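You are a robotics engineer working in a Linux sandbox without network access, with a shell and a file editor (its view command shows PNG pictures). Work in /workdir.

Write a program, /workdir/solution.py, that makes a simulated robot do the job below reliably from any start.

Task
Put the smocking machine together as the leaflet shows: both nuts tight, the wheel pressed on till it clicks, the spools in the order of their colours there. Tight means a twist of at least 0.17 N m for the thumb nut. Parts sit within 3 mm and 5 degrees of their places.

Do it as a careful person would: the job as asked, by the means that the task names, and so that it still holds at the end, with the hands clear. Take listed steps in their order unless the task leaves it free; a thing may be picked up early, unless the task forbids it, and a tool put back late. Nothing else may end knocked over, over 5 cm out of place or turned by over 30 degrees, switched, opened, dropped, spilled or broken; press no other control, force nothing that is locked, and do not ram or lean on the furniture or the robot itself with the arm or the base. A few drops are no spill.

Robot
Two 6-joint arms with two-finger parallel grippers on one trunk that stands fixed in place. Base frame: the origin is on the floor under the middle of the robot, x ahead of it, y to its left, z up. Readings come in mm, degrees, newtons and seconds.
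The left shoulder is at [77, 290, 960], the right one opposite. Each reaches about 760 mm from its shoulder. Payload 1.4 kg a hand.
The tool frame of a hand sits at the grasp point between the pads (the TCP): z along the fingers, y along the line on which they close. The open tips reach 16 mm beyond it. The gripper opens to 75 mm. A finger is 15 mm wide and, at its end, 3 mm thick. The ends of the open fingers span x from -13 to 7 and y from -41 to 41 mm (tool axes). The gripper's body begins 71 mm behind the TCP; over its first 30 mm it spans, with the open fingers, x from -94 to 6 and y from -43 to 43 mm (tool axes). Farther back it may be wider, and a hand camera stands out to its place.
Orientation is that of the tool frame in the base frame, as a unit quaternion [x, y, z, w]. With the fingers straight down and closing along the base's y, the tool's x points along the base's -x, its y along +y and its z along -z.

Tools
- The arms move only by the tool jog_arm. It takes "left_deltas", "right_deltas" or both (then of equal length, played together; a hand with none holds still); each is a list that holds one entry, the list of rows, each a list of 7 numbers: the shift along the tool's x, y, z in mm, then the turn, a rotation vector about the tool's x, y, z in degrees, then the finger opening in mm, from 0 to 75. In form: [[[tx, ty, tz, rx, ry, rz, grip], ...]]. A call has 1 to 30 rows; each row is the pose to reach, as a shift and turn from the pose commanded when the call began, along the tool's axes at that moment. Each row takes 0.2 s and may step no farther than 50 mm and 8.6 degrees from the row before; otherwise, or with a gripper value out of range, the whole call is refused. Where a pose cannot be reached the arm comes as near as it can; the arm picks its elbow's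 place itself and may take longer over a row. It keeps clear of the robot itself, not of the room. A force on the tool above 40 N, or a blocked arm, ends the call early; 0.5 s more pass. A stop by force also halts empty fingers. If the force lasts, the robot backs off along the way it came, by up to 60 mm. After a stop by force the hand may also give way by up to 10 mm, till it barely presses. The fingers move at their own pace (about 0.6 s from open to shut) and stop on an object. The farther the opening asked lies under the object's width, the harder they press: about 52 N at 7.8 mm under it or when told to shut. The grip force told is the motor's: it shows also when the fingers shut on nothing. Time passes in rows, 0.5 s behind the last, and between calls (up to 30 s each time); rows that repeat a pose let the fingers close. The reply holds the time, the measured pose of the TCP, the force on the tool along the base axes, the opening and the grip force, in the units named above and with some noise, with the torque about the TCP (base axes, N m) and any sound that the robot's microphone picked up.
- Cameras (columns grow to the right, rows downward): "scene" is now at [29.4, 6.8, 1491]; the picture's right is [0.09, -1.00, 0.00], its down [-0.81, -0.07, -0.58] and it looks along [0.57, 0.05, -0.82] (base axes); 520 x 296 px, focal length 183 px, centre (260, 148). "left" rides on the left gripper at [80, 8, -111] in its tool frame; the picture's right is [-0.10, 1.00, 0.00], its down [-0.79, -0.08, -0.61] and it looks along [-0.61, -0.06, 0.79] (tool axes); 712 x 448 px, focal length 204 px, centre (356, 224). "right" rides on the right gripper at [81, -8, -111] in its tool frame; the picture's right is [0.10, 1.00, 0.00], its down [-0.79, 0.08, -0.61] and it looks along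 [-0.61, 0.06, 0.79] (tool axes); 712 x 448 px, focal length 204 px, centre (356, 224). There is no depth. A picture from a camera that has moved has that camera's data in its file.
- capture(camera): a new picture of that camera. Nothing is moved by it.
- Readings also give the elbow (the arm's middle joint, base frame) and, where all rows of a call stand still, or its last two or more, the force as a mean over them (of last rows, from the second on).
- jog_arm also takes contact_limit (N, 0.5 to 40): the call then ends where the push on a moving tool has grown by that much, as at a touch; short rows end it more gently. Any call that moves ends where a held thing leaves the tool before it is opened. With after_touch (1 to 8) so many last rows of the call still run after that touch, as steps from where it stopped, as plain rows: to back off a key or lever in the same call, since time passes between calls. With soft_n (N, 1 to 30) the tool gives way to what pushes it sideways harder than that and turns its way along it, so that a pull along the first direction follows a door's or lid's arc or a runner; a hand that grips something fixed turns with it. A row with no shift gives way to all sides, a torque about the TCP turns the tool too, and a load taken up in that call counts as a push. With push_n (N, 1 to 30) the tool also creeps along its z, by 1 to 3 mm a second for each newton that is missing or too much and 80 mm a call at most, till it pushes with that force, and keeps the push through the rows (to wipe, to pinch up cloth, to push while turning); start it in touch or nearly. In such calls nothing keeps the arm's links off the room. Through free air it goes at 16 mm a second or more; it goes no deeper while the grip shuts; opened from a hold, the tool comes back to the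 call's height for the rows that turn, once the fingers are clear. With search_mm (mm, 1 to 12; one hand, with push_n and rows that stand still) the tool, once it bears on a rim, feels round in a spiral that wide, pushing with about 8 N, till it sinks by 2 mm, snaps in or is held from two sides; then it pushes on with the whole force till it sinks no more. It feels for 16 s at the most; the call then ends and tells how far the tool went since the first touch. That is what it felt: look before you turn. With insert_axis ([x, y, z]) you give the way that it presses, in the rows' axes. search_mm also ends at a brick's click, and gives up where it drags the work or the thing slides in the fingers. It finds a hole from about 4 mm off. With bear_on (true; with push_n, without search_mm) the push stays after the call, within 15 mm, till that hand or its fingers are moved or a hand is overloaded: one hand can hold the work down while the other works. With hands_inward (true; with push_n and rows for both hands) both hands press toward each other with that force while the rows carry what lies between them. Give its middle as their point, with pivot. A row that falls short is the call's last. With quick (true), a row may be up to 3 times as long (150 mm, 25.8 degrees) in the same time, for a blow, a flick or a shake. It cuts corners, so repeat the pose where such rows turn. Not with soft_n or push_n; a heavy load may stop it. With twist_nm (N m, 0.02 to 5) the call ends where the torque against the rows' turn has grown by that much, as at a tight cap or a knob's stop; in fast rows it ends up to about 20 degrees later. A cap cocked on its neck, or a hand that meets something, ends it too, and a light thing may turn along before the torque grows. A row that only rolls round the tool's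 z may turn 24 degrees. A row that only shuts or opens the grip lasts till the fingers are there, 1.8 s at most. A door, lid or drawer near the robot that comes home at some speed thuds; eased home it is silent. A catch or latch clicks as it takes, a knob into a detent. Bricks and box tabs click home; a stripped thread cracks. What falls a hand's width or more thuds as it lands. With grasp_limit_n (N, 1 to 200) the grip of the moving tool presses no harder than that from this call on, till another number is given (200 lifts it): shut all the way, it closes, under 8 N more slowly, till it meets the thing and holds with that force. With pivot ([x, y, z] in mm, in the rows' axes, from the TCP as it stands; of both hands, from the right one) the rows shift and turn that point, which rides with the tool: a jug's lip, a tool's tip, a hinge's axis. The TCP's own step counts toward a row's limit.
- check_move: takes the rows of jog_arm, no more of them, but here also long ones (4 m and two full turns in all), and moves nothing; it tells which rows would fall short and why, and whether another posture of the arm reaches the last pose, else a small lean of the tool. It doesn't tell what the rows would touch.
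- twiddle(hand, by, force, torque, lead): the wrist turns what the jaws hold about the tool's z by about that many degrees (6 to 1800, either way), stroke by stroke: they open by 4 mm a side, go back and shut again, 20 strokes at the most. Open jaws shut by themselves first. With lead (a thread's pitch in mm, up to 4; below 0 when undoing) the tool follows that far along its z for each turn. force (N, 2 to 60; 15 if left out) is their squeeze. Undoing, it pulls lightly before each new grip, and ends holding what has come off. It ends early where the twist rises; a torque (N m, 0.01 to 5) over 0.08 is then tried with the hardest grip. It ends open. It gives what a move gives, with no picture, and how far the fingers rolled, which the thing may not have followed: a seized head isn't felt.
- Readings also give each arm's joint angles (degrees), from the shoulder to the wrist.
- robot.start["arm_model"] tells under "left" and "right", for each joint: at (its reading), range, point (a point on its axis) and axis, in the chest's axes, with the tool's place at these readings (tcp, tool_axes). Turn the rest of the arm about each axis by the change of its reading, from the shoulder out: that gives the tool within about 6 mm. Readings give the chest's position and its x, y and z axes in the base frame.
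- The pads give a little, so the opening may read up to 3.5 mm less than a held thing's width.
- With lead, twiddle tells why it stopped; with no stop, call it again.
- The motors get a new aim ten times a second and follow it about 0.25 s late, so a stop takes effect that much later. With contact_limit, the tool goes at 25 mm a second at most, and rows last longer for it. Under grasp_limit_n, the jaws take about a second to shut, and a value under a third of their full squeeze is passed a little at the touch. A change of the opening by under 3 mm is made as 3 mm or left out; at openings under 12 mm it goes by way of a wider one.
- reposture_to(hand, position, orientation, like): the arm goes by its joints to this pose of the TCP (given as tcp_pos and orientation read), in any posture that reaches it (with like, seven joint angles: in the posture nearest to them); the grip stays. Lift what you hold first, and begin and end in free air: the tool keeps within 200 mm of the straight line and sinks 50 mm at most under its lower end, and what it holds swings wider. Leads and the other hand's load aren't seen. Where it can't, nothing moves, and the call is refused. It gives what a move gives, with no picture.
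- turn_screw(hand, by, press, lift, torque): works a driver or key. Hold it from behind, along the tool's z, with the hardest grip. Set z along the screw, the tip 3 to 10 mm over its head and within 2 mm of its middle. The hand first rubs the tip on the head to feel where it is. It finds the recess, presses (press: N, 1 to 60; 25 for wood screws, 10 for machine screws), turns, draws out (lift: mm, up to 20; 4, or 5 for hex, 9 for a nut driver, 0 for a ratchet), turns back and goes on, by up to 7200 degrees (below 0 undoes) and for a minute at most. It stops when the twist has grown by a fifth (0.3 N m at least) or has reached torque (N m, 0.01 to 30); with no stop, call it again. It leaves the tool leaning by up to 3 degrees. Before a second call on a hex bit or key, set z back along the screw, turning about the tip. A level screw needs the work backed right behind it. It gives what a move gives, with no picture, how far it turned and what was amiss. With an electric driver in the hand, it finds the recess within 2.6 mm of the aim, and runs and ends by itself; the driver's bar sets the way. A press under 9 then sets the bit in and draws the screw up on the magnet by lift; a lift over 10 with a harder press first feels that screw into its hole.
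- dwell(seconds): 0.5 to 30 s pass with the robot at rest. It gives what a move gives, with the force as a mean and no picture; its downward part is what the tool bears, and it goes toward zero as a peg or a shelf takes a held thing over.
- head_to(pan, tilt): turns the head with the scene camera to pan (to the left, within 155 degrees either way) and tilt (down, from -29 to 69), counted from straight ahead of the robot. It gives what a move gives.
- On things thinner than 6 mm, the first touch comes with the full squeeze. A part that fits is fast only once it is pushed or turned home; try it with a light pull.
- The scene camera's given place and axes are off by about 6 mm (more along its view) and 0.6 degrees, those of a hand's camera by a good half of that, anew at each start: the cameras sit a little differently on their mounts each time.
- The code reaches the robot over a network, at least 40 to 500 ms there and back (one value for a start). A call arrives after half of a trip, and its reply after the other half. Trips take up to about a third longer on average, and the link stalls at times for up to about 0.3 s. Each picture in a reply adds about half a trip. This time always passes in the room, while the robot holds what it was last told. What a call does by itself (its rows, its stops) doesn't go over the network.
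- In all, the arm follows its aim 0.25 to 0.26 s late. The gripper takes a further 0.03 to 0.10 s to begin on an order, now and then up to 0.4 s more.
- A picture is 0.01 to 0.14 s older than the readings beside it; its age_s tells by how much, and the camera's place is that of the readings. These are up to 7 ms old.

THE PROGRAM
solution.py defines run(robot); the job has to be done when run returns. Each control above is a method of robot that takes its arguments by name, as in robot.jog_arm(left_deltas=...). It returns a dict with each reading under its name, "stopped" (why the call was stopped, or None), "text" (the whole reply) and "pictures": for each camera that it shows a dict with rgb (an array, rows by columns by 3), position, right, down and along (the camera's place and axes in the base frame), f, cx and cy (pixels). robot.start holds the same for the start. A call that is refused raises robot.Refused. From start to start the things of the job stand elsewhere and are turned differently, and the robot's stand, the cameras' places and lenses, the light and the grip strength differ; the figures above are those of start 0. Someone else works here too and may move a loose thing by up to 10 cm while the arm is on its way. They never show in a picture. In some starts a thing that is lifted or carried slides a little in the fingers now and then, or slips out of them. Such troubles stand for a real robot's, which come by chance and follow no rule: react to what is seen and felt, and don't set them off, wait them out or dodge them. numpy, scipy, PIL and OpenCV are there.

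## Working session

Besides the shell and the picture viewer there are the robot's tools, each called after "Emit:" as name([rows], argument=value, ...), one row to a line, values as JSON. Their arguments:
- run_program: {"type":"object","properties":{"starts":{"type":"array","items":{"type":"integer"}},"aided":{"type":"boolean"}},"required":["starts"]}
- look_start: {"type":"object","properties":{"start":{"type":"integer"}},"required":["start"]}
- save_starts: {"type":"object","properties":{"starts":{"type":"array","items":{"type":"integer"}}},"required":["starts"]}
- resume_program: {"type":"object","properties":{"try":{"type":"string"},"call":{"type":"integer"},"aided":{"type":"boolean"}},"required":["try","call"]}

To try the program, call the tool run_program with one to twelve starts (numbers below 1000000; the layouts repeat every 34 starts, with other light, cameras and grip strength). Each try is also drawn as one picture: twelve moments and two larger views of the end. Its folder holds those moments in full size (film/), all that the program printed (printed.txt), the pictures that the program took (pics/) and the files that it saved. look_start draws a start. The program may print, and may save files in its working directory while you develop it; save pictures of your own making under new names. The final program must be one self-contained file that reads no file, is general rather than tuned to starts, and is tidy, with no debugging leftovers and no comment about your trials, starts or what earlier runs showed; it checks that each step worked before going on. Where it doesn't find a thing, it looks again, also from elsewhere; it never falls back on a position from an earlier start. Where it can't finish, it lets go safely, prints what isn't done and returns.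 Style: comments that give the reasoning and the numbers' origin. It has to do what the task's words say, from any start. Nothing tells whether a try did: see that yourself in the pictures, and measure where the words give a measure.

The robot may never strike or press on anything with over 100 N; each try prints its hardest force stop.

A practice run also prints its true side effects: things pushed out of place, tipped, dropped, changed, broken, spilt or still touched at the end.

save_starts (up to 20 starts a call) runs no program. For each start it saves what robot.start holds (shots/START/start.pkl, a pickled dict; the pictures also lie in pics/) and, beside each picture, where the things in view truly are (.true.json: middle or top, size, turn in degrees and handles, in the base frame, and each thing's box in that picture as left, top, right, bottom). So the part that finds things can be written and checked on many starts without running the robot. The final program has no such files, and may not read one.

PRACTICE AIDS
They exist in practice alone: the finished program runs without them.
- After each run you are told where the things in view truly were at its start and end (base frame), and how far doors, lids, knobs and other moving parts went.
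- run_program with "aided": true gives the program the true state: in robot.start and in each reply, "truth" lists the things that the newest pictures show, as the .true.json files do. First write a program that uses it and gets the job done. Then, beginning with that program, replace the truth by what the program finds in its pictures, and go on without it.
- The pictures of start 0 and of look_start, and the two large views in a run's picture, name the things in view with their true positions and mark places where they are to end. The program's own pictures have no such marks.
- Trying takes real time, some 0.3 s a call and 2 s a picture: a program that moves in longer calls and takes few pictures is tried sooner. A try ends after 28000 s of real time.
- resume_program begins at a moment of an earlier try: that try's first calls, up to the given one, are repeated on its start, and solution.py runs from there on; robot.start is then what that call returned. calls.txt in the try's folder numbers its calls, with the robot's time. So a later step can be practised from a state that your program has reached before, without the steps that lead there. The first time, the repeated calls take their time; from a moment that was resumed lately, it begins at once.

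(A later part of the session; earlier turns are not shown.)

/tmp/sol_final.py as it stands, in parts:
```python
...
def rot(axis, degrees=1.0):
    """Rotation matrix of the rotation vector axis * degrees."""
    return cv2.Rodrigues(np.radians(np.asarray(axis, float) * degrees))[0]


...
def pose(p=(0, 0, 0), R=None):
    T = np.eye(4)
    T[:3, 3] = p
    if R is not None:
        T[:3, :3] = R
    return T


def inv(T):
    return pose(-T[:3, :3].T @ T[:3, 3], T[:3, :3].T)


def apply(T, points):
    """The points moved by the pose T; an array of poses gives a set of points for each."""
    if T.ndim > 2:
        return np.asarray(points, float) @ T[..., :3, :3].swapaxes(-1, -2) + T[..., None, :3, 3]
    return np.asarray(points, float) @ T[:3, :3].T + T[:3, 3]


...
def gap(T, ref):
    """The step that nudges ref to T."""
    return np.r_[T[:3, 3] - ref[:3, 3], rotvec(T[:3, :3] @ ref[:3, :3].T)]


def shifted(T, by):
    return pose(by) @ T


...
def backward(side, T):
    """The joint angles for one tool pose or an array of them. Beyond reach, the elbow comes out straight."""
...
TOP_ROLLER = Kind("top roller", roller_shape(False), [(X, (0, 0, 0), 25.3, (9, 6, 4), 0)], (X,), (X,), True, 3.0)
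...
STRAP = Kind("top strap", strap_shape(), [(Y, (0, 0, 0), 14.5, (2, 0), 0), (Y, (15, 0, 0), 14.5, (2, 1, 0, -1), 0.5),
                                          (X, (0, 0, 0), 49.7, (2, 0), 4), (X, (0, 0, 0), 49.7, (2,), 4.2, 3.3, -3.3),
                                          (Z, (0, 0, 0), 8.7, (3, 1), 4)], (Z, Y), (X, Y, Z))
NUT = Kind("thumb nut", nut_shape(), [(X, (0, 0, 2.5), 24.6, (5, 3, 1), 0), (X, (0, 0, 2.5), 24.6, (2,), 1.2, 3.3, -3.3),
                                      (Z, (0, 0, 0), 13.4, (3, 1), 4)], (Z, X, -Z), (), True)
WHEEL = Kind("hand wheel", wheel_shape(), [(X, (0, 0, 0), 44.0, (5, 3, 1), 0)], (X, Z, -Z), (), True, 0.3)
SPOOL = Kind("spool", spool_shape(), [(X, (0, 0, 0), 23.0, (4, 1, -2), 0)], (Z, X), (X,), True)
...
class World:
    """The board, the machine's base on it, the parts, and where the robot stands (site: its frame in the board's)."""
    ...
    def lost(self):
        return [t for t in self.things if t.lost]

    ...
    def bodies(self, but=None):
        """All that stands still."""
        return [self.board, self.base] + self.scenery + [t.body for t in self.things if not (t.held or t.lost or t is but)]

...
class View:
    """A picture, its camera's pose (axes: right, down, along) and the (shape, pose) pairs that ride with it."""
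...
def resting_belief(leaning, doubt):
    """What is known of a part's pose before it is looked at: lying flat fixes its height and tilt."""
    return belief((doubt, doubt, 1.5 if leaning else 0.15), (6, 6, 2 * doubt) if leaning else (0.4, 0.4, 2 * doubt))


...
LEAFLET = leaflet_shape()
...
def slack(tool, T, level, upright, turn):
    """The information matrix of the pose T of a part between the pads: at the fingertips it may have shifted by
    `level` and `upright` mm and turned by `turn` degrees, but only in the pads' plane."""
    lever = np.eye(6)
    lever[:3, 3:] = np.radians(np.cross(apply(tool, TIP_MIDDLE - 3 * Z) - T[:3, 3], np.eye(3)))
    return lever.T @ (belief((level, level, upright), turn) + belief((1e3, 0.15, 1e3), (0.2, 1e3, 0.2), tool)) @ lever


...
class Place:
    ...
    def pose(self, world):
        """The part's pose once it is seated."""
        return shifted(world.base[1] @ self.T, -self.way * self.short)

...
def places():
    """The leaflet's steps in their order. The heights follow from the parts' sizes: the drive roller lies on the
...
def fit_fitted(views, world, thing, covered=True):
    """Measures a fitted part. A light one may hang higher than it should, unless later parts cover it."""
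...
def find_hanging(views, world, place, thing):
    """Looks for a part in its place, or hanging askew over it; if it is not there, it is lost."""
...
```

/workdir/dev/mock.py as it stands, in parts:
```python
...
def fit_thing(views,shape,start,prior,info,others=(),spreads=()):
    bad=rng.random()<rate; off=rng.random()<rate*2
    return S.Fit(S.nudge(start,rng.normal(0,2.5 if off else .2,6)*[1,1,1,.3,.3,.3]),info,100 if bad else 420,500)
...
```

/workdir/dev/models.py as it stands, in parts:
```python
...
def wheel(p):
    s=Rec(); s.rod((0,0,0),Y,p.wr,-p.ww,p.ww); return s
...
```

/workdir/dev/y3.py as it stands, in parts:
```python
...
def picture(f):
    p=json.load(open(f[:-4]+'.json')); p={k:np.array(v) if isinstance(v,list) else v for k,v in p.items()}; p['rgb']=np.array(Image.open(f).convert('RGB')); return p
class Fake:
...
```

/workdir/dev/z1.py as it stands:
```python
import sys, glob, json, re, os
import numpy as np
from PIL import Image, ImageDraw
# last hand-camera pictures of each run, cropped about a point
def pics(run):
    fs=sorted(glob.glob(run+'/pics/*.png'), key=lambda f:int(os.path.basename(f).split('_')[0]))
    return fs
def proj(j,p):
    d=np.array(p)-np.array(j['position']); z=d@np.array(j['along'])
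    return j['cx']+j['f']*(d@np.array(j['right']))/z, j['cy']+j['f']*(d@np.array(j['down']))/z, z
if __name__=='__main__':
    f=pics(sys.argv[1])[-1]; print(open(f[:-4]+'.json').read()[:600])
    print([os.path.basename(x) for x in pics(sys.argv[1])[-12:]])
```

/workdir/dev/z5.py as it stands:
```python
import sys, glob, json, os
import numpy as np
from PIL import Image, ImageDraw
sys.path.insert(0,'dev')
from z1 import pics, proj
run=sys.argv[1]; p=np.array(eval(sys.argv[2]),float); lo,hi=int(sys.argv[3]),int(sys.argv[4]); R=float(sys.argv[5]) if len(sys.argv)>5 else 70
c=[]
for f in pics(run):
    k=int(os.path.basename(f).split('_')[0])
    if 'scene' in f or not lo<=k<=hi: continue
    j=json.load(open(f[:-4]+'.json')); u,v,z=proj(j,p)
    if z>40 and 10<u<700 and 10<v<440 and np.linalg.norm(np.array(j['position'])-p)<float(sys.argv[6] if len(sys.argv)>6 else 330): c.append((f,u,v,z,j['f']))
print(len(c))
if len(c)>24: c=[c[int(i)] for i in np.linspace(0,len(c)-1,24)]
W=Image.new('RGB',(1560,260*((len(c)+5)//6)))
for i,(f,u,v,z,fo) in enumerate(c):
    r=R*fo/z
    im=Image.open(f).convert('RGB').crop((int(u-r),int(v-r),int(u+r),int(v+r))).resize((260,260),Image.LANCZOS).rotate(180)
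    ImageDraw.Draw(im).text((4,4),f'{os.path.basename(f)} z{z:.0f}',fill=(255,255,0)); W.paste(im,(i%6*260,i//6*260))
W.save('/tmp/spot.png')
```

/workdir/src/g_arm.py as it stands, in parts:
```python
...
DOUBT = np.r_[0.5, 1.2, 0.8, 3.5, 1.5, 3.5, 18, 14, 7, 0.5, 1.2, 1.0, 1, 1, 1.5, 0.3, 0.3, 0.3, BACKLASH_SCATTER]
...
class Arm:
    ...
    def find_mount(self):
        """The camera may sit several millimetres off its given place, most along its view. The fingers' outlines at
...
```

View /tmp/spot.png

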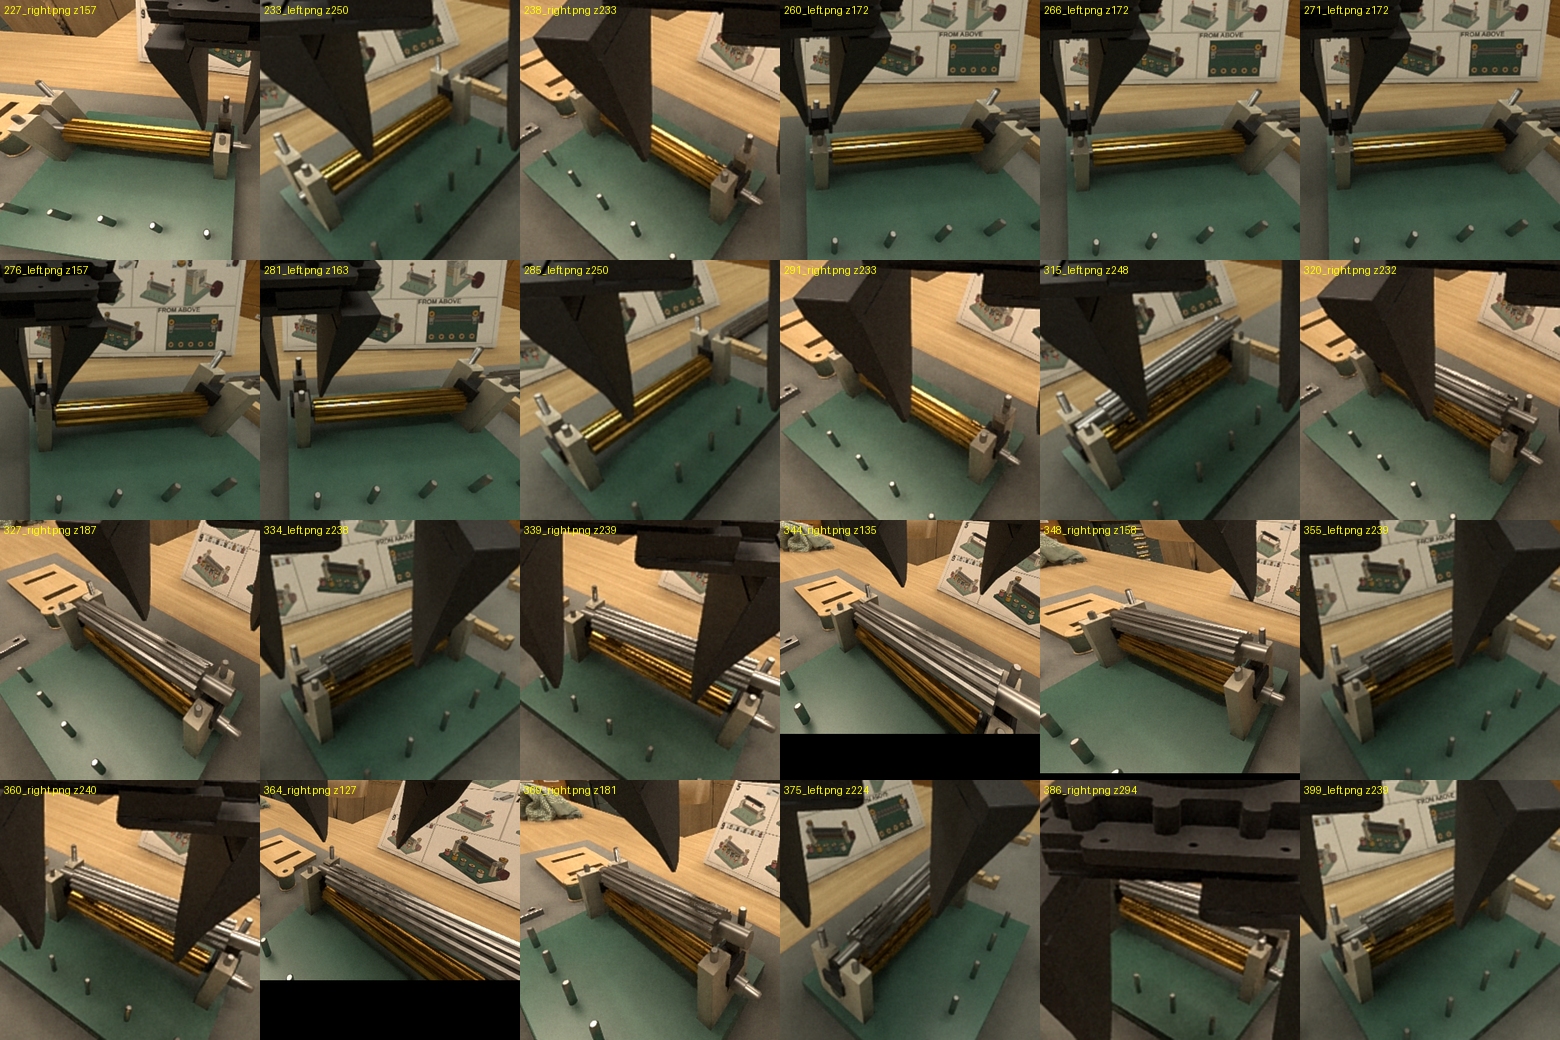

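```bash
cd /workdir; cat src/d_parts.py | sed -n 1,300p
```

```text
from c_shape import *
# ----------------------------------------------------------------------------
# The kit, as measured in close pictures. All places are in the board's frame: its origin is under the middle of
# the machine's base, x runs away from the robot, y to the left, and z is the height over the floor
# ----------------------------------------------------------------------------

TABLE, MAT, BASE = 740.0, 749.1, 765.0  # heights of the three surfaces
BOARD = np.array([[-190.0, -400.0], [130.0, 400.0]])
SLOT_X, SLOT_Y = 25.0, 85.0  # middles of the base's two slots
PIN_X, PIN_Y, PIN_TOP = -47.0, (80.0, 40.0, 0.0, -40.0, -80.0), 787.0  # the spools' pins, from the left
CHEEK_FOOT = 753.0  # height of a seated cheek's bottom
CHEEK_HEIGHT, CHEEK_SLOT, STUD_X, STUD_TOP = 67.0, 28.0, 16.5, 84.5  # in the cheek's own frame
JOURNAL, SHOULDER = 6.0, 99.0  # a roller's bearing radius, and where the drive roller steps down for the wheel
PITCH = 1.0  # of the studs' thread, as a nut is seen to sink
DARK = 0.8  # of the rollers' and the blocks' edges, a fifth is black on black
LYING = rot(X, 90)  # lays a round part's axis (its z) along -y


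def slot(shape, x, y, top):
    """A slot for a cheek."""
    shape.rectangle(x - 25.5, x + 25.5, y - 6.4, y + 6.4, top)
    shape.box((x - 25.5, y - 6.4, top - 1), (x + 25.5, y + 6.4, top - 0.5), edges=False)


def board_shape():
    s = Shape(2.5)
    s.box((*BOARD[0], TABLE), (*BOARD[1], MAT), edges=False)
    s.rectangle(-185.1, 124.9, -395.1, 395.1, MAT)
    s.box((10, 180, MAT), (90, 320, 760.9))  # the cheeks' rack
    s.box((-155, -340, MAT), (-95.2, -300, 758.9))  # the wheel's stand
    for side in (1, -1):
        slot(s, 50, 250 + side * 35, 760.9)
        s.box((-13.5, side * 83 - 255, MAT), (83.5, side * 83 - 245, 767))  # the rollers' cradle
    s.pitch = 1.0
    for y in PIN_Y:
        s.rod((-130, 200 + 1.25 * y, 0), Z, 1.9, MAT, 761.2, (False, True))  # pegs for spare spools
    return s


def base_shape():
    s = Shape(2.5)
    s.box((-70, -100, MAT), (70, 100, BASE))
    for side in (1, -1):
        slot(s, SLOT_X, side * SLOT_Y, BASE)
    s.pitch = 1.0
    for y in PIN_Y:
        s.rod((PIN_X, y, 0), Z, 2.4, BASE, PIN_TOP, (False, True))
    return s


def leaflet_shape():
    """The leaflet on its easel. The origin is under the middle of its lower edge, at the table's height."""
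    s = Shape(4.0)
    s.loop(on_leaflet([(-210, 0), (210, 0), (210, 300), (-210, 300)]))
    s.pitch = 1.5
    s.line(*on_leaflet([(-76, 33), (-6, 11.5)]))  # the base in the drawing of the finished machine
    s.line(*on_leaflet([(-6, 11.5), (15, 29.5)]))
    s.solids.append(Solid(np.vstack([on_leaflet([(-210, 300), (210, 300), (-210, 0), (210, 0)]), box_corners((0, -210, 0), (193, 210, 1))])))
    return s


def on_leaflet(places):
    """Points of the leaflet, given in mm to the right and up from the middle of its lower edge. It leans by 30 degrees."""
    return np.asarray(places, float) @ [-Y, rot(Y, 30) @ Z] + Z * 5.4


def cheek_shape():
    s, top, low = Shape(), CHEEK_HEIGHT - 0.2, CHEEK_SLOT - 0.2
    s.prism([(-24.8, 0), (24.8, 0), (24.8, top), (6.4, top), (6.4, low), (-6.4, low), (-6.4, top), (-24.8, top)], -5.9, 5.9)
    for x0, x1, z in ((-24.8, -6.4, top), (6.4, 24.8, top), (-24.8, 24.8, low)):
        s.box((x0, -5.9, 0), (x1, 5.9, z), edges=False)
    s.rod((STUD_X, 0, 0), Z, 2.9, top, STUD_TOP)
    s.rod((-STUD_X, 0, 0), Z, 2.65, top, 74.7)
    return s


def roller_shape(drive):
    s = Shape(1.5, DARK)
    s.rod(0 * Z, Z, 12.65, -73, 73)
    s.rod(0 * Z, Z, 5.9, -94, -73, (True, False))
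    s.rod(0 * Z, Z, 5.9, 73, SHOULDER if drive else 94, (False, True))
    if drive:
        s.rod(0 * Z, Z, 3.8, SHOULDER, 112.3, (False, True))
    return s


def block_shape():
    s = Shape(0.7, DARK)
    s.box((-10.9, 7, -7), (10.9, 9.4, 7))
    s.box((-10.9, -9.4, -7), (10.9, -7, 7))
    s.box((-5.8, -7, -7), (5.8, 7, 7))
    return s


def strap_shape():
    s = Shape(0.7)
    s.box((-24.85, -7.2, -4.35), (24.85, 7.2, 4.35))
    for x, z in itertools.product((STUD_X, -STUD_X), (4.35, -4.35)):
        s.rim((x, 0, z), Z, 3.5)
    return s


def nut_shape():
    s = Shape(0.7)
    s.rod(0 * Z, Z, 12.3, -1.8, 6.7)
    s.rod(0 * Z, Z, 6.0, -6.7, -1.8, (True, False))
    for z in (6.7, -6.7):
        s.rim(z * Z, Z, 3.5)
    return s


def wheel_shape():
    s = Shape()
    s.rod(0 * Z, Z, 21.9, -7.1, 7.1)
    s.rim(-7.4 * Z, Z, 4.2)
    return s


def spool_shape():
    s = Shape(0.7)
    s.rod(0 * Z, Z, 11.1, -14.3, 14.3, (False, False))
    for z in (15, -15):
        s.rod(0 * Z, Z, 11.8, *sorted((z, z * 14.3 / 15)))
        s.rim(z * Z, Z, 3.5)
    return s


class Kind:
    """A sort of part.
    grips: closing axis, point between the pads, width, how far the tips may reach past that point (best first), cost,
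    and perhaps how far they may be set off sideways: tilted fingers then reach past it without meeting the mat;
    rests: the axes that point up when it lies still, the usual one first;
    flips: the axes about which half a turn leaves it the same, as any turn about z does for a round part;
    weight in N."""

    def __init__(self, name, shape, grips, rests, flips=(), round_part=False, weight=0.2):
        self.name, self.shape, self.round, self.weight = name, shape, round_part, weight
        self.rests = [swing(up, Z) for up in rests]
        self.flips = [np.eye(3)] + [rot(axis, 180) for axis in flips]
        spins = [rot(Z, a) for a in range(0, 360, 10)] if round_part else [np.eye(3)]
        self.alike = np.array([pose(R=flip @ spin) for flip in self.flips for spin in spins])
        self.corners, self.cloud = np.vstack([shape.corners() @ spin for spin in spins[:3]]), shape.cloud(3.0)
        grasps = []  # the tool's pose in the part's frame, coming from all round each closing axis
        for axis, point, width, depths, cost, *offsets in grips:
            for y, angle, depth, offset in itertools.product((axis, -axis), range(0, 360, 5), depths, offsets or [0]):
                z = rot(axis, angle) @ np.roll(axis, 1)
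                T = pose(point, np.c_[np.cross(y, z), y, z]) @ pose(X * offset + Z * depth - TIP_MIDDLE)
                grasps.append((T, width, cost + 0.25 * abs(depths[0] - depth)))
        self.grasps, self.widths, self.costs = map(np.array, zip(*grasps))
        Kind.known[name] = self  # DEV

    known = {}  # DEV
    def __reduce__(self): return (kind_named, (self.name,))  # DEV

    def resting(self, R, x, y, level):
        """Its pose when it is turned by R and its lowest point is at that level."""
        return pose((x, y, level - (self.corners @ R[2]).min()), R)

    def upright(self, T):
        """Whether at the pose T it lies the usual way up."""
        return ((T @ self.alike)[:, 2, :3] @ self.rests[0][2]).max() > 0.99


def kind_named(name): return Kind.known[name]  # DEV
TIP_MIDDLE = np.array([1.75, 0, 16])  # the middle of the fingers' end edge, in the tool frame
CHEEK = Kind("cheek", cheek_shape(), [(Y, (-14, 0, 52), 12.0, (10,), 0), (X, (0, 0, 55), 49.6, (6, 3, 0), 4)],
             (Z, Y, -Y, X, -X), weight=0.8)
DRIVE_ROLLER = Kind("drive roller", roller_shape(True), [(X, (0, 0, 0), 25.3, (9, 6, 4), 0)], (X,), (), True, 3.0)
TOP_ROLLER = Kind("top roller", roller_shape(False), [(X, (0, 0, 0), 25.3, (9, 6, 4), 0)], (X,), (X,), True, 3.0)
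# Blocks and straps go in right beside a roller's end, whose crest the fingers pass best if they hold them off the middle.
BLOCK = Kind("bearing block", block_shape(), [(Y, (0, 0, 0), 19.0, (3, 1, -1, -2, -3), 0), (Y, (5, 0, 0), 19.0, (2, 0, -1, -2), 0.5),
                                              (X, (0, 0, 0), 21.8, (3, 1, -1), 4), (Z, (0, 0, 0), 14.0, (3, 1, -1), 4)], (Z, X, Y), (X, Y, Z))
STRAP = Kind("top strap", strap_shape(), [(Y, (0, 0, 0), 14.5, (2, 0), 0), (Y, (15, 0, 0), 14.5, (2, 1, 0, -1), 0.5),
                                          (X, (0, 0, 0), 49.7, (2, 0), 4), (X, (0, 0, 0), 49.7, (2,), 4.2, 3.3, -3.3),
                                          (Z, (0, 0, 0), 8.7, (3, 1), 4)], (Z, Y), (X, Y, Z))
NUT = Kind("thumb nut", nut_shape(), [(X, (0, 0, 2.5), 24.6, (5, 3, 1), 0), (X, (0, 0, 2.5), 24.6, (2,), 1.2, 3.3, -3.3),
                                      (Z, (0, 0, 0), 13.4, (3, 1), 4)], (Z, X, -Z), (), True)
WHEEL = Kind("hand wheel", wheel_shape(), [(X, (0, 0, 0), 44.0, (5, 3, 1), 0)], (X, Z, -Z), (), True, 0.3)
SPOOL = Kind("spool", spool_shape(), [(X, (0, 0, 0), 23.0, (4, 1, -2), 0)], (Z, X), (X,), True)
ROLLERS = (DRIVE_ROLLER, TOP_ROLLER)
PARTS = {CHEEK: 2, DRIVE_ROLLER: 1, BLOCK: 2, TOP_ROLLER: 1, STRAP: 2, NUT: 2, WHEEL: 1, SPOOL: 5}
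# How a part sits in the board's rack, cradle or stand. Whether it is there is for the pictures to tell.
HOLDERS = [(CHEEK, pose((50, 215, 751))), (CHEEK, pose((50, 285, 751))), (DRIVE_ROLLER, pose((0, -250, 766.8), LYING)),
           (TOP_ROLLER, pose((70, -250, 766.8), LYING)), (WHEEL, pose((-123.5, -320, 773.1), LYING))]


class Thing:
    """One part and where it is believed to be; if it is lost, where it was seen last, or None."""

    def __init__(self, kind):
        self.kind, self.T, self.colour = kind, None, None
        self.lost, self.held, self.fitted, self.leaning = True, False, False, False
        self.missed = []  # the tool's poses at which taking it has failed, each with what it is to cost from then on

    @property
    def body(self):
        return self.kind.shape, self.T


class Relief:
    """The height of whatever stands on the table, on a grid of 1 mm. The hands come from above, so a pose that
    clears this can also be reached straight down."""

    LOW, SIZE = np.array([-620.0, -850.0]), np.array([980, 1800])

    def __init__(self, bodies, under=None):
        self.heights = np.full(self.SIZE, TABLE, np.float32) if under is None else under.heights.copy()
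        self.widened = {}
        for shape, T in bodies:
            for solid in shape.solids:
                cells = self.cells(apply(T, solid.corners))
                (i0, j0), (i1, j1) = cells.min(0), cells.max(0) + 1
                x, y = np.ogrid[i0:i1, j0:j1]
                top, bottom = np.inf, -np.inf
                for *normal, offset in solid.planes @ inv(T):
                    level = -(normal[0] * (x + self.LOW[0]) + normal[1] * (y + self.LOW[1]) + offset)
                    if normal[2] > -1e-5:
                        top = np.minimum(top, level / max(normal[2], 1e-5))
                    else:
                        bottom = np.maximum(bottom, level / normal[2])
                patch = self.heights[i0:i1, j0:j1]
                patch[:] = np.where(top >= bottom, np.maximum(patch, top), patch)

    def cells(self, points):
        return np.round(points[..., :2] - self.LOW).astype(int).clip(0, self.SIZE - 1)

    def height(self, points, margin):
        """The height of the highest thing within `margin` mm of each point."""
        if margin not in self.widened:
            disc = cv2.getStructuringElement(cv2.MORPH_ELLIPSE, (2 * margin + 1,) * 2)
            self.widened[margin] = cv2.dilate(self.heights, disc)
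        cells = self.cells(points)
        return self.widened[margin][cells[..., 0], cells[..., 1]]

    def clearance(self, points, margin):
        return (points[..., 2] - self.height(points, margin)).min(-1)


class World:
    """The board, the machine's base on it, the parts, and where the robot stands (site: its frame in the board's)."""

    def __init__(self, site):
        self.site = site
        self.board, self.base = (board_shape(), np.eye(4)), (base_shape(), np.eye(4))
        self.things, self.scenery = [Thing(kind) for kind, count in PARTS.items() for _ in range(count)], []
        cloths = Shape()
        cloths.box((-230, 660, TABLE), (320, 940, 850), edges=False)  # heaps at the table's left end
        self.ground = Relief([self.board, (cloths, np.eye(4))])
        self.vain_searches = 0

    def machine(self):
        return [self.base] + [t.body for t in self.things if t.fitted and not t.held]

    def move_base(self, T):
        """The base lies loose on the mat, and takes along what is fitted to it."""
        for thing in self.things:
            if thing.fitted:
                thing.T = T @ inv(self.base[1]) @ thing.T
        self.base = self.base[0], T

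    def lost(self):
        return [t for t in self.things if t.lost]

    def loose(self):
        return [t for t in self.things if not (t.fitted or t.held or t.lost)]

    def bodies(self, but=None):
        """All that stands still."""
        return [self.board, self.base] + self.scenery + [t.body for t in self.things if not (t.held or t.lost or t is but)]

    def relief(self, but=None):
        return Relief(self.bodies(but)[1:], self.ground)

    def floors(self):
        """The broad boxes of the board and the base, on which a part can lie: (solid, pose), the lowest first."""
        return [(s, T) for shape, T in (self.board, self.base) for s in shape.solids if np.ptp(s.corners, axis=0)[:2].min() > 45]

    def level(self, points):
        """The height of the floor under each point."""
        level = np.full(np.shape(points)[:-1], TABLE)
        for solid, T in self.floors():
            over = (np.abs(apply(inv(T), points) - solid.middle)[..., :2] < np.ptp(solid.corners, axis=0)[:2] / 2).all(-1)
            level[over] = solid.corners[:, 2].max()
        return level
```

```bash
cd /workdir; cat src/m_wheel.py; cat dev/f1.py | head -20
```

```text
from l_nut import *
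# ----------------------------------------------------------------------------
# Pressing the wheel home. That takes up to 25 N, which would shove the machine across the mat, so the other hand
# bears against the drive roller's far end, in line with the push. If it slips off that, it meets the cheek close by
# ----------------------------------------------------------------------------

TIP_CORNERS = box_corners((TIP_REAR, -2.5, TIP), (TIP_FRONT, 2.5, TIP))  # of the shut fingers
ROLLER_END = np.array([SLOT_X, 94.0, CHEEK_FOOT + CHEEK_SLOT + 3])  # low on it, for the fingers ride up under load


def backing_pose(arm):
    """The tool's pose with a corner of its shut fingers on the drive roller's left end, and that corner. The rest of
    the hand leans well away from the cheek, the wrist gives little, and the camera is high enough to see the board."""
    face, relief, options = apply(arm.world.base[1], ROLLER_END), arm.world.relief(), []
    for azimuth, tilt, roll in itertools.product(range(-110, -39, 10), range(35, 71, 5), range(0, 360, 20)):
        R = pointing(0 * Z, azimuth, tilt)[:3, :3] @ rot(Z, roll)
        corner = TIP_CORNERS[(TIP_CORNERS @ R[1]).argmin()]
        tool = pose(face - R @ corner, R)
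        q = arm.joints(np.array([tool, shifted(tool, 20 * Y), shifted(tool, 20 * Y + 30 * Z)]))
        hand = apply(tool, np.vstack(HAND_CLOUD.points(0, rough=True))) - face
        left, low = spare(q).min(), max(900 - (tool @ arm.mount)[2, 3], 0)
        if left > 8 and (hand[:, 1] > 0.3 * np.minimum(hand[:, 2], 50) - 4)[hand[:, 2] < 70].all():
            cost = (norm(arm.give(q[0], -20 * Y, at=corner)) / 10) ** 2 + (max(25 - left, 0) / 12) ** 2 + (low / 60) ** 2
            options.append((cost, tool, corner))
    for _, tool, corner in sorted(options, key=lambda option: option[0]):
        if HAND_CLOUD.clearance(relief, shifted(tool, 7 * Y), 0) >= 0:
            trace("backing", _, tool[:3, 2], tool[:3, 1]); backing_pose.note = _, tool[:3, 2].round(2)  # DEV
            return tool, corner
    raise Trouble("the %s hand has no room behind the machine's left cheek" % arm.name)


def clicked(*arms):
    return any(sound in arm.heard for arm in arms for sound in ("snap", "click"))


def press_wheel(arm, other):
    """Both hands push toward each other, 4 N harder each time, until the wheel is heard to click."""
    backing, corner = backing_pose(other)
    other.travel(other.joints(shifted(backing, 20 * Y)), 0.0)
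    other.look()
    other.slide(shifted(backing, 10 * Y))
    other.settle(shifted(backing, 10 * Y), 2.0, corner)
    other.look()
    other.steer(backing, corner)
    # Each arm is bent from where it now stands. The far hand also bears down a little, against riding up.
    pushes = {arm: (arm.q.copy(), Y, arm.grasp[:3, 3]), other: (other.q.copy(), -Y - 0.1 * Z, corner)}
    try:
        for force in range(3, 40, 4):
            aims = {a: a.neutral(q) + a.give(q, way * force, at=at) for a, (q, way, at) in pushes.items()}
            jog({a: list(np.linspace(a.aim, aim, 6)[1:]) + [aim] * 2 for a, aim in aims.items()})
            trace("  press", force, arm.force, other.force, apply(other.tool(), corner) - apply(backing, corner), gap(arm.tool(), arm.tool(pushes[arm][0])), arm.heard.strip())  # DEV
            if clicked(arm, other) or max(norm(arm.force), norm(other.force)) > 35:  # the robot stops at 40 N
                break
    except Trouble:
        if not clicked(arm, other):
            raise
    finally:
        rest = {a: a.neutral(a.q) for a in (arm, other)}
        jog({a: list(np.linspace(a.aim, aim, 8)[1:]) + [aim] for a, aim in rest.items()})
        other.escape(shifted(other.tool(), 20 * Y), 8.0)
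    if not clicked(arm, other):
        raise Trouble("the wheel has not clicked")
from notes import *
K={k.name:k for k in PARTS}
def world_at(L):
    w=World(np.eye(4)); w.base=(w.base[0],L['base']); w.scenery=[(LEAFLET,T) for T in L['scenery']]
    for t,(n,T,f,h,l,le) in zip(w.things,L['things']): t.T,t.fitted,t.held,t.lost,t.leaning=T,f,h,l,le
    return w
def views_of(R,looks,a,b):
    out=[]
    for L in looks:
        if a<=L['n']<=b and L['located']: out.append(R.view(L['n'],L)); last=L
    return out,last
if __name__=='__main__':
    R=Run('036_start310'); looks=pickle.load(open(R.d+'/looks.pkl','rb'))
    for a,b in((640,680),(640,700),(728,742),(728,765),(816,830)):
        views,L=views_of(R,looks,a,b); w=world_at(L)
        for spot in patches(views,w):
            for o in explain(views,w,spot,[SPOOL])[:2]: print(a,b,spot,o.T[:3,3].round(1),o.T[2,:3].round(1),o.leaning,'%d %.2f %.2f'%(o.score,o.share,o.odd))
```

```bash
cd /workdir; export OMP_NUM_THREADS=1; python dev/z5.py runs/042_start384 "(435,-145,795)" 640 1100 60 200; ls runs/042_start384/pics/*.png | sed 's/.*\///' | sort -n | tail -150 | sed 's/.png//; s/_left/L/; s/_right/R/' | tr '\n' ' '
```

```text
27
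423R 426R 430R 433R 436R 440R 443R 447R 451R 455R 458R 462R 467R 471R 475R 479R 483R 492L 494L 497R 499R 502L 505L 514L 517L 521L 524L 526L 528L 530L 532L 535L 538L 541L 547L 550L 554L 559L 564L 568L 572L 580L 584L 590L 598L 601L 607L 610L 614L 621L 626L 631L 637L 639L 642R 644R 648R 650R 654R 657R 659R 661R 663R 665R 667L 669L 679R 681R 683R 685R 694L 696L 699R 701R 704R 706R 710R 712R 718L 720L 724R 726R 729R 731R 733R 735R 741L 743L 746R 748R 751R 753R 757R 759R 766L 768L 771R 773R 776L 778L 780L 783L 785L 787L 789L 791L 794L 798L 801L 805L 808L 812L 814L 816L 818L 821L 824R 826R 828R 831R 835R 837R 839R 841R 844R 847R 850L 852L 855L 858L 862L 864L 866L 868L 870L 872L 875L 879L 881L 883L 886L 891L 893L 895L 897L 900L 903L 905L 908R 910R 
```

View /tmp/spot.png

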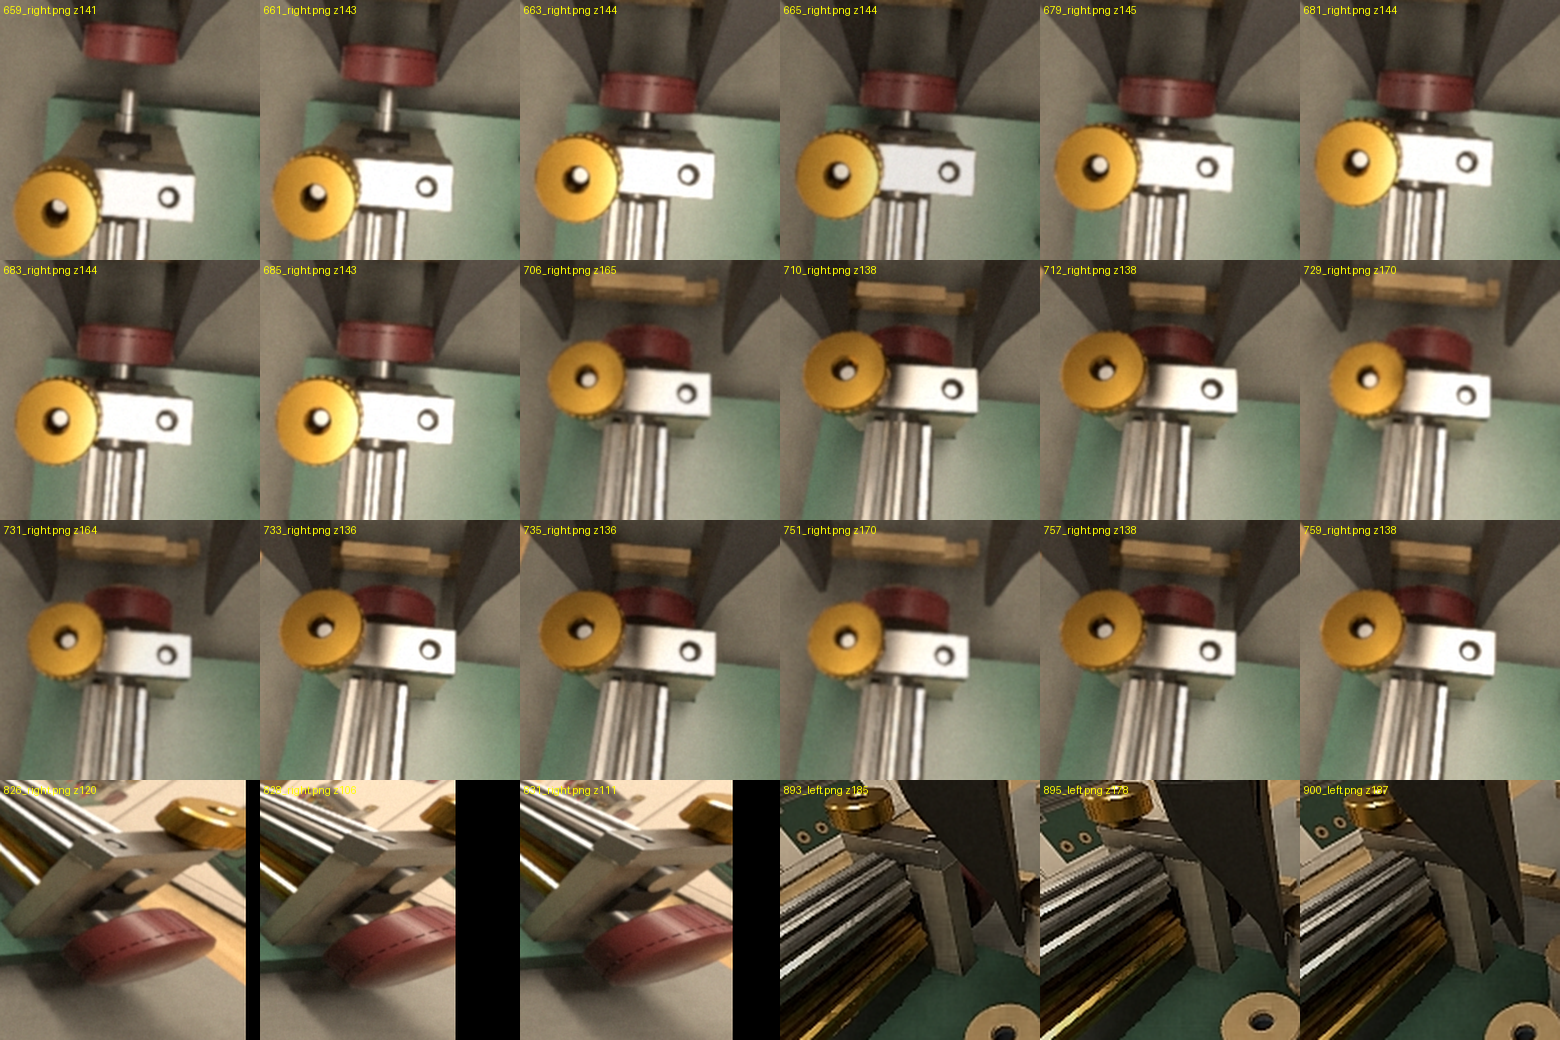

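```bash
cd /workdir/dev; export OMP_NUM_THREADS=1; grep -n "def look" -A62 ../src/g_arm.py; grep -n "def find_mount" -A32 ../src/g_arm.py
```

```text
98:    def look(self):
99-        """Takes a picture, locates its camera by the board, then the machine's base, which lies loose, and then the
100-        camera again by both. From that it learns its errors (an iterated Kalman filter)."""
101-        view, world = self.picture(), self.world
102-        prior, J = self.camera_slopes(self.error)
103-        unmodelled, others = belief(0.15, 0.04), [t.body for t in world.loose()]
104-        if self.thing:
105-            others.append((self.thing.kind.shape, self.tool() @ self.grasp))
106-        tries = []
107-        for covariance in (self.covariance, self.covariance + np.diag(JOLT ** 2)):
108-            information = np.linalg.inv(J @ covariance @ J.T + np.linalg.inv(unmodelled))
109-            tries.append((locate_camera(view, [world.board], prior, information, others + world.machine()), information, covariance))
110-            if tries[0][0].share > 0.72:
111-                break
112-        fit, information, covariance = tries[-1] if tries[-1][0].share > 1.1 * tries[0][0].share else tries[0]
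113-        view.T, view.located = fit.T, fit.share > 0.5 and fit.found > 150
114-        note = "%.2f %d" % (fit.share, fit.found)  # DEV
115-        view.base_seen = view.located and follow_base(view, world, others)
116-        if view.base_seen:
117-            fit = fit_camera([(view, [world.board] + world.machine())], fit.T, prior, information, others, (1.5, 1, 0.8))
118-        if view.located:
119-            H = fit.information - information
120-            H -= H @ np.linalg.solve(H + unmodelled, H)
121-            error, known = self.error, np.linalg.inv(covariance)
122-            for _ in range(2):
123-                camera, J = self.camera_slopes(error)
124-                error = error + np.linalg.solve(known + J.T @ H @ J, J.T @ H @ gap(fit.T, camera) + known @ (self.error - error))
125-            self.error, self.covariance = error, np.linalg.inv(known + J.T @ H @ J)
126-        view.T = fit.T if view.located else prior
127-        self.robot.looked(self, view)  # DEV
128-        trace("look", self.name, note, "%.2f %d" % (fit.share, fit.found), gap(fit.T, prior))  # DEV
129-        return view
130-
131-    def find_mount(self):
132-        """The camera may sit several millimetres off its given place, most along its view. The fingers' outlines at
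133-        three openings tell where it is. False if they are not clear."""
134-        sights = []
135-        for opening in (FULL_OPENING, 50.0, 25.0):
136-            self.set_fingers(opening)
137-            view = self.picture()
138-            view.riders = []
139-            sights.append((view, [(finger_outlines(self.width), np.eye(4))]))
140-        information = belief((2.5, 2.5, 6), 0.35, self.mount)
141-        starts = [self.mount @ pose(shift) for shift in itertools.product((-3, 3), (0,), (-9, 0, 9))]
142-        fit = max((fit_camera(sights, T, self.mount, information, spreads=(6, 4, 2.5, 1.5, 1, 0.8)) for T in starts), key=lambda f: f.found)
143-        trace("mount", self.name, "%.2f" % fit.share, gap(fit.T, self.mount))  # DEV
144-        self.set_fingers(FULL_OPENING)
145-        if fit.share > 0.6:
146-            self.mount = fit.T
147-        return fit.share > 0.6
148-
149-    # Moving
150-
151-    def slopes(self, q, at=0 * Z):
152-        """The Jacobian in the board's axes for the point `at` of the tool frame."""
153-        return np.kron(np.eye(2), self.site[:3, :3]) @ jacobian(self.side, q, forward(self.side, q)[:3, :3] @ at)
154-
155-    def give(self, q, force, torque=0 * Z, at=0 * Z):
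156-        """How far the command must lie beyond the joints q for the tool to exert this force (N) and torque (N m)."""
157-        return self.slopes(q, at).T @ np.r_[np.degrees(force) / 1000, torque] / STIFFNESS
158-
159-    def neutral(self, q):
160-        """The command under which the joints would rest at q if they had no friction."""
131:    def find_mount(self):
132-        """The camera may sit several millimetres off its given place, most along its view. The fingers' outlines at
133-        three openings tell where it is. False if they are not clear."""
134-        sights = []
135-        for opening in (FULL_OPENING, 50.0, 25.0):
136-            self.set_fingers(opening)
137-            view = self.picture()
138-            view.riders = []
139-            sights.append((view, [(finger_outlines(self.width), np.eye(4))]))
140-        information = belief((2.5, 2.5, 6), 0.35, self.mount)
141-        starts = [self.mount @ pose(shift) for shift in itertools.product((-3, 3), (0,), (-9, 0, 9))]
142-        fit = max((fit_camera(sights, T, self.mount, information, spreads=(6, 4, 2.5, 1.5, 1, 0.8)) for T in starts), key=lambda f: f.found)
143-        trace("mount", self.name, "%.2f" % fit.share, gap(fit.T, self.mount))  # DEV
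144-        self.set_fingers(FULL_OPENING)
145-        if fit.share > 0.6:
146-            self.mount = fit.T
147-        return fit.share > 0.6
148-
149-    # Moving
150-
151-    def slopes(self, q, at=0 * Z):
152-        """The Jacobian in the board's axes for the point `at` of the tool frame."""
153-        return np.kron(np.eye(2), self.site[:3, :3]) @ jacobian(self.side, q, forward(self.side, q)[:3, :3] @ at)
154-
155-    def give(self, q, force, torque=0 * Z, at=0 * Z):
156-        """How far the command must lie beyond the joints q for the tool to exert this force (N) and torque (N m)."""
157-        return self.slopes(q, at).T @ np.r_[np.degrees(force) / 1000, torque] / STIFFNESS
158-
159-    def neutral(self, q):
160-        """The command under which the joints would rest at q if they had no friction."""
161-        return q + self.give(q, Z * self.load)
162-
163-    def rows(self, aims):
```

```bash
cd /workdir/dev; export OMP_NUM_THREADS=1; sed -n 60,97p ../src/g_arm.py; cat > rp.py <<'E'
"""replay the hand pictures of a final-build run"""
from y3 import *
class Replay:
    def __init__(s,run,bx,by,fitted,loose=()):
        s.files={int(os.path.basename(f).split('_')[0]):f for f in files_of('/workdir/runs/'+run) if 'scene' not in f}
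        w=s.w=World(inv(pose((bx,by,0)))); w.scenery=[(LEAFLET,pose((250,0,740)))]; s.places=places()
        for p in s.places[:fitted]:
            t=next(t for t in w.lost() if t.kind is p.kind); t.T,t.lost,t.fitted,p.thing=p.T.copy(),False,True,t
        for kind,x,y,z,*R in loose:
            t=next(t for t in w.lost() if t.kind is kind); t.T,t.lost=pose((x-bx,y-by,z),*R),False
        s.rb=Fake(); s.arms={}
        for name in ('left','right'):
            arm=s.arms[name]=Arm(s.rb,name); arm.site,arm.world=w.site,w
            first=[f for k,f in sorted(s.files.items()) if name in os.path.basename(f) and k>2][:3]
            def set_fingers(o,arm=arm,first=first): arm.width=o; s.rb.f=first[{75:0,50:1,25:2}[int(o)]]
            arm.set_fingers=set_fingers; arm.told_mount=arm.mount.copy(); print(name,arm.find_mount(),gap(arm.mount,arm.told_mount))
    def look(s,k,width=75.):
        f=s.files[k]; arm=s.arms['left' if 'left' in os.path.basename(f) else 'right']
        s.rb.f=f; arm.q=backward(arm.side,View(picture(f)).told@inv(arm.told_mount)); arm.width=width
        arm.covariance=arm.covariance+np.diag((0.15*DOUBT)**2)
        v=arm.look(); v.k=k; v.arm=arm
        if not v.located: print('not located',k)
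        return v
    def looks(s,lo,hi): return [s.look(k) for k in sorted(s.files) if lo<=k<=hi]
E
cat > y9.py <<'E'
from rp import *
R=Replay('042_start384',410,-50,11); w=R.w
R.looks(637,645); wheel=R.places[10].thing
rel=lambda T:apply(inv(w.base[1]),T[:3,3])
for a,b,close in((694,701,(704,706,710,712)),(718,726,(729,731,733,735)),(741,748,(751,753,757,759))):
    wheel.T=w.base[1]@R.places[10].T
    views=R.looks(a,b); fit=fit_fitted(views,w,wheel); print('base',w.base[1][:3,3],'survey',rel(fit.T),'%.2f'%fit.share, 'roller',rel(fit_fitted(views,w,R.places[2].thing).T))
    wheel.T=shifted(wheel.T,Y*(fit.T[1,3]-wheel.T[1,3]))
    for k,d in zip(close,(3,1,1,0)):
        v=R.look(k,64. if d else 42.)
        if d: f=fit_thing([v],WHEEL.shape,wheel.T,wheel.T,resting_belief(True,d),w.bodies(but=wheel),(5,3.5,2.5,1.5,1,.8) if d>1.5 else (2,1.4,1,.8))
        else: f=fit_thing([v],WHEEL.shape,wheel.T,wheel.T,slack(v.T@inv(v.arm.mount),wheel.T,.3,.4,.4),w.bodies(but=wheel),(1.5,1,.8))
        wheel.T=f.T; print('  ',k,rel(f.T),'%.2f %d'%(f.share,f.visible))
E
timeout 500 python y9.py
```

```text
        self.motors = q + np.linalg.solve(J.T @ W @ J + np.eye(6) / 0.04 ** 2, J.T @ W @ gap(told, forward(self.side, q)))
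        self.width = reply[self.name + "_gripper_width"]
        self.force = np.array(reply.get(self.name + "_mean force", reply[self.name + "_force"]), float)
        self.moment = np.array(reply[self.name + "_moment"], float)

    # Where the hand truly is

    def frames(self, error):
        at = pose(shoulder(self.side))
        return nudge(self.site @ at, error[STAND]) @ inv(at), nudge(np.eye(4), error[FINGERS])

    def tool(self, q=None, error=None):
        """The tool's true pose in the board's frame at the joint angles q."""
        q, error = self.q if q is None else q, self.error if error is None else error
        stand, fingers = self.frames(error)
        return stand @ forward(self.side, q + error[ZEROS] + error[SLACK]) @ fingers

    def joints(self, T):
        """The joint angles at which the tool truly is at T (one pose or many)."""
        stand, fingers = self.frames(self.error)
        q = backward(self.side, inv(stand) @ T @ inv(fingers))
        return q - self.error[ZEROS] - self.error[SLACK]

    def camera_slopes(self, error):
        camera = self.tool(error=error) @ self.mount
        return camera, np.array([gap(self.tool(error=error + 0.01 * e) @ self.mount, camera) / 0.01 for e in np.eye(24)]).T

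    def blindness(self, tools, spot):
        """The cost of the robot's beam being in the way, or nearly so, from the camera to a spot in the tool frame."""
        line = np.abs(apply(inv(self.frames(self.error)[0]) @ tools, np.linspace(self.mount[:3, 3], spot, 16)))
        return np.maximum((BEAM - line).min(-1).max(-1) + 14, 0) / 3

    def picture(self):
        view = View(self.robot.capture(camera=self.name)["pictures"][self.name])
        stand = inv(self.tool() @ self.mount) @ self.frames(self.error)[0]
        view.riders = [(hand_screen(self.width), inv(self.mount)), (beam_screen(), stand)]
        return view

left True [-1.4  3.6 -1.2 -0.3 -0.2 -0.2]
right True [ 3.   2.  -1.1  0.2  0.   0.2]
base [ 0.2 -0.5 -0. ] survey [  25.3 -111.9  787.3] 0.67 roller [ 25.4  -1.7 787.2]
   704 [  25.2 -111.1  787.9] 0.80 130
   706 [  25.4 -110.8  788.6] 0.76 132
   710 [  25.3 -110.4  788.5] 0.78 132
   712 [  25.3 -110.3  788.4] 0.74 112
base [ 0.2 -0.5 -0. ] survey [  25.1 -111.9  787.2] 0.67 roller [ 25.4  -2.1 787.2]
   729 [  25.2 -111.1  787.9] 0.78 130
   731 [  25.3 -110.6  788.1] 0.76 133
   733 [  25.3 -110.5  788.4] 0.82 136
   735 [  25.3 -110.4  788.5] 0.81 114
base [ 0.2 -0.5 -0. ] survey [  25.6 -112.   787.1] 0.68 roller [ 25.3  -4.  787.2]
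   751 [  26.1 -110.8  788. ] 0.79 129
   753 [  26.  -110.1  789.3] 0.75 133
   757 [  25.8 -110.   789.3] 0.80 136
   759 [  25.8 -110.   789.3] 0.73 114
```

```bash
cd /workdir/dev; export OMP_NUM_THREADS=1; cat > y9b.py <<'E'
from rp import *
R=Replay('042_start384',410,-50,11); w=R.w
R.looks(637,645); wheel=R.places[10].thing
rel=lambda T:apply(inv(w.base[1]),T[:3,3])
for a,b,close in((694,701,(704,706,710,712)),(718,726,(729,731,733,735)),(741,748,(751,753,757,759))):
    wheel.T=w.base[1]@R.places[10].T
    views=R.looks(a,b); fit=fit_fitted(views,w,wheel)
    wheel.T=shifted(wheel.T,Y*(fit.T[1,3]-wheel.T[1,3])); print('survey',rel(wheel.T))
    for k,d in zip(close,(3,1,1,0)):
        v=R.look(k,64. if d else 42.)
    f=fit_thing([v],WHEEL.shape,wheel.T,wheel.T,slack(v.T@inv(v.arm.mount),wheel.T,.3,.4,.4),w.bodies(but=wheel),(1.5,1,.8))
    print('  ',k,rel(f.T),'%.2f %d'%(f.share,f.visible),v.T[:3,3]-f.T[:3,3])
E
cat > y10.py <<'E'
from rp import *
R=Replay('042_start380',460,-50,5,[(STRAP,311,-11,753.4,rot(Z,151)),(STRAP,410,110,753.4,rot(Z,-90)),(SPOOL,330,150,764),(SPOOL,475,108,764),(NUT,355,-114,756),(NUT,292,-71,756)]); w=R.w
R.looks(283,292); place=R.places[5]; top=next(t for t in w.things if t.kind is TOP_ROLLER)
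ends=lambda T:np.round(sorted(apply(T,[Z*73,-Z*73]).tolist(),key=lambda p:p[1]),1).tolist()
sets={}
for a,b in((313,320),(323,327),(331,331),(334,341),(344,348),(351,351),(355,362),(364,369),(399,406)):
    views=sets[a]=R.looks(a,b)
    if len(views)==3:
        top.lost=True; find_hanging(views,w,place,top); print(a,'lost',top.lost,'fitted',top.fitted,top.T is not None and (top.T[:3,3],ends(top.T))); top.lost=True
pickle.dump((w.base[1],{a:[(v.k,v.T,v.riders[0][1],v.riders[1][1]) for v in vs] for a,vs in sets.items()}),open('/tmp/v380.pkl','wb'))
E
timeout 500 python y9b.py > /tmp/a.txt 2>&1 & timeout 500 python y10.py; wait; cat /tmp/a.txt
```

```text
left True [-1.  -2.6 -3.8  0.2 -0.1 -0.8]
right True [-0.   4.5 -0.4  0.4  0.1 -0.2]
323 lost False fitted False (array([ 25.6,   0.5, 817.3]), [[25.3, -72.4, 820.0], [25.8, 73.5, 814.7]])
344 lost False fitted True (array([ 25. ,   0.1, 813. ]), [[24.9, -72.9, 813.0], [25.1, 73.1, 813.0]])
364 lost False fitted True (array([ 24.4,   0.4, 813. ]), [[24.3, -72.6, 813.0], [24.6, 73.4, 813.0]])
left True [-1.4  3.6 -1.2 -0.3 -0.2 -0.2]
right True [ 3.   2.  -1.1  0.2  0.   0.2]
survey [  25.  -111.9  787. ]
   712 [  25.  -111.7  786.9] 0.72 112 [ -5.9  55.9 138.5]
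survey [  25.  -111.9  787. ]
   735 [  25.1 -111.8  787. ] 0.79 115 [ -8.7  55.9 137.2]
survey [  25. -112.  787.]
   759 [  25.  -111.9  786.9] 0.73 114 [ -8.6  55.7 139.6]
```

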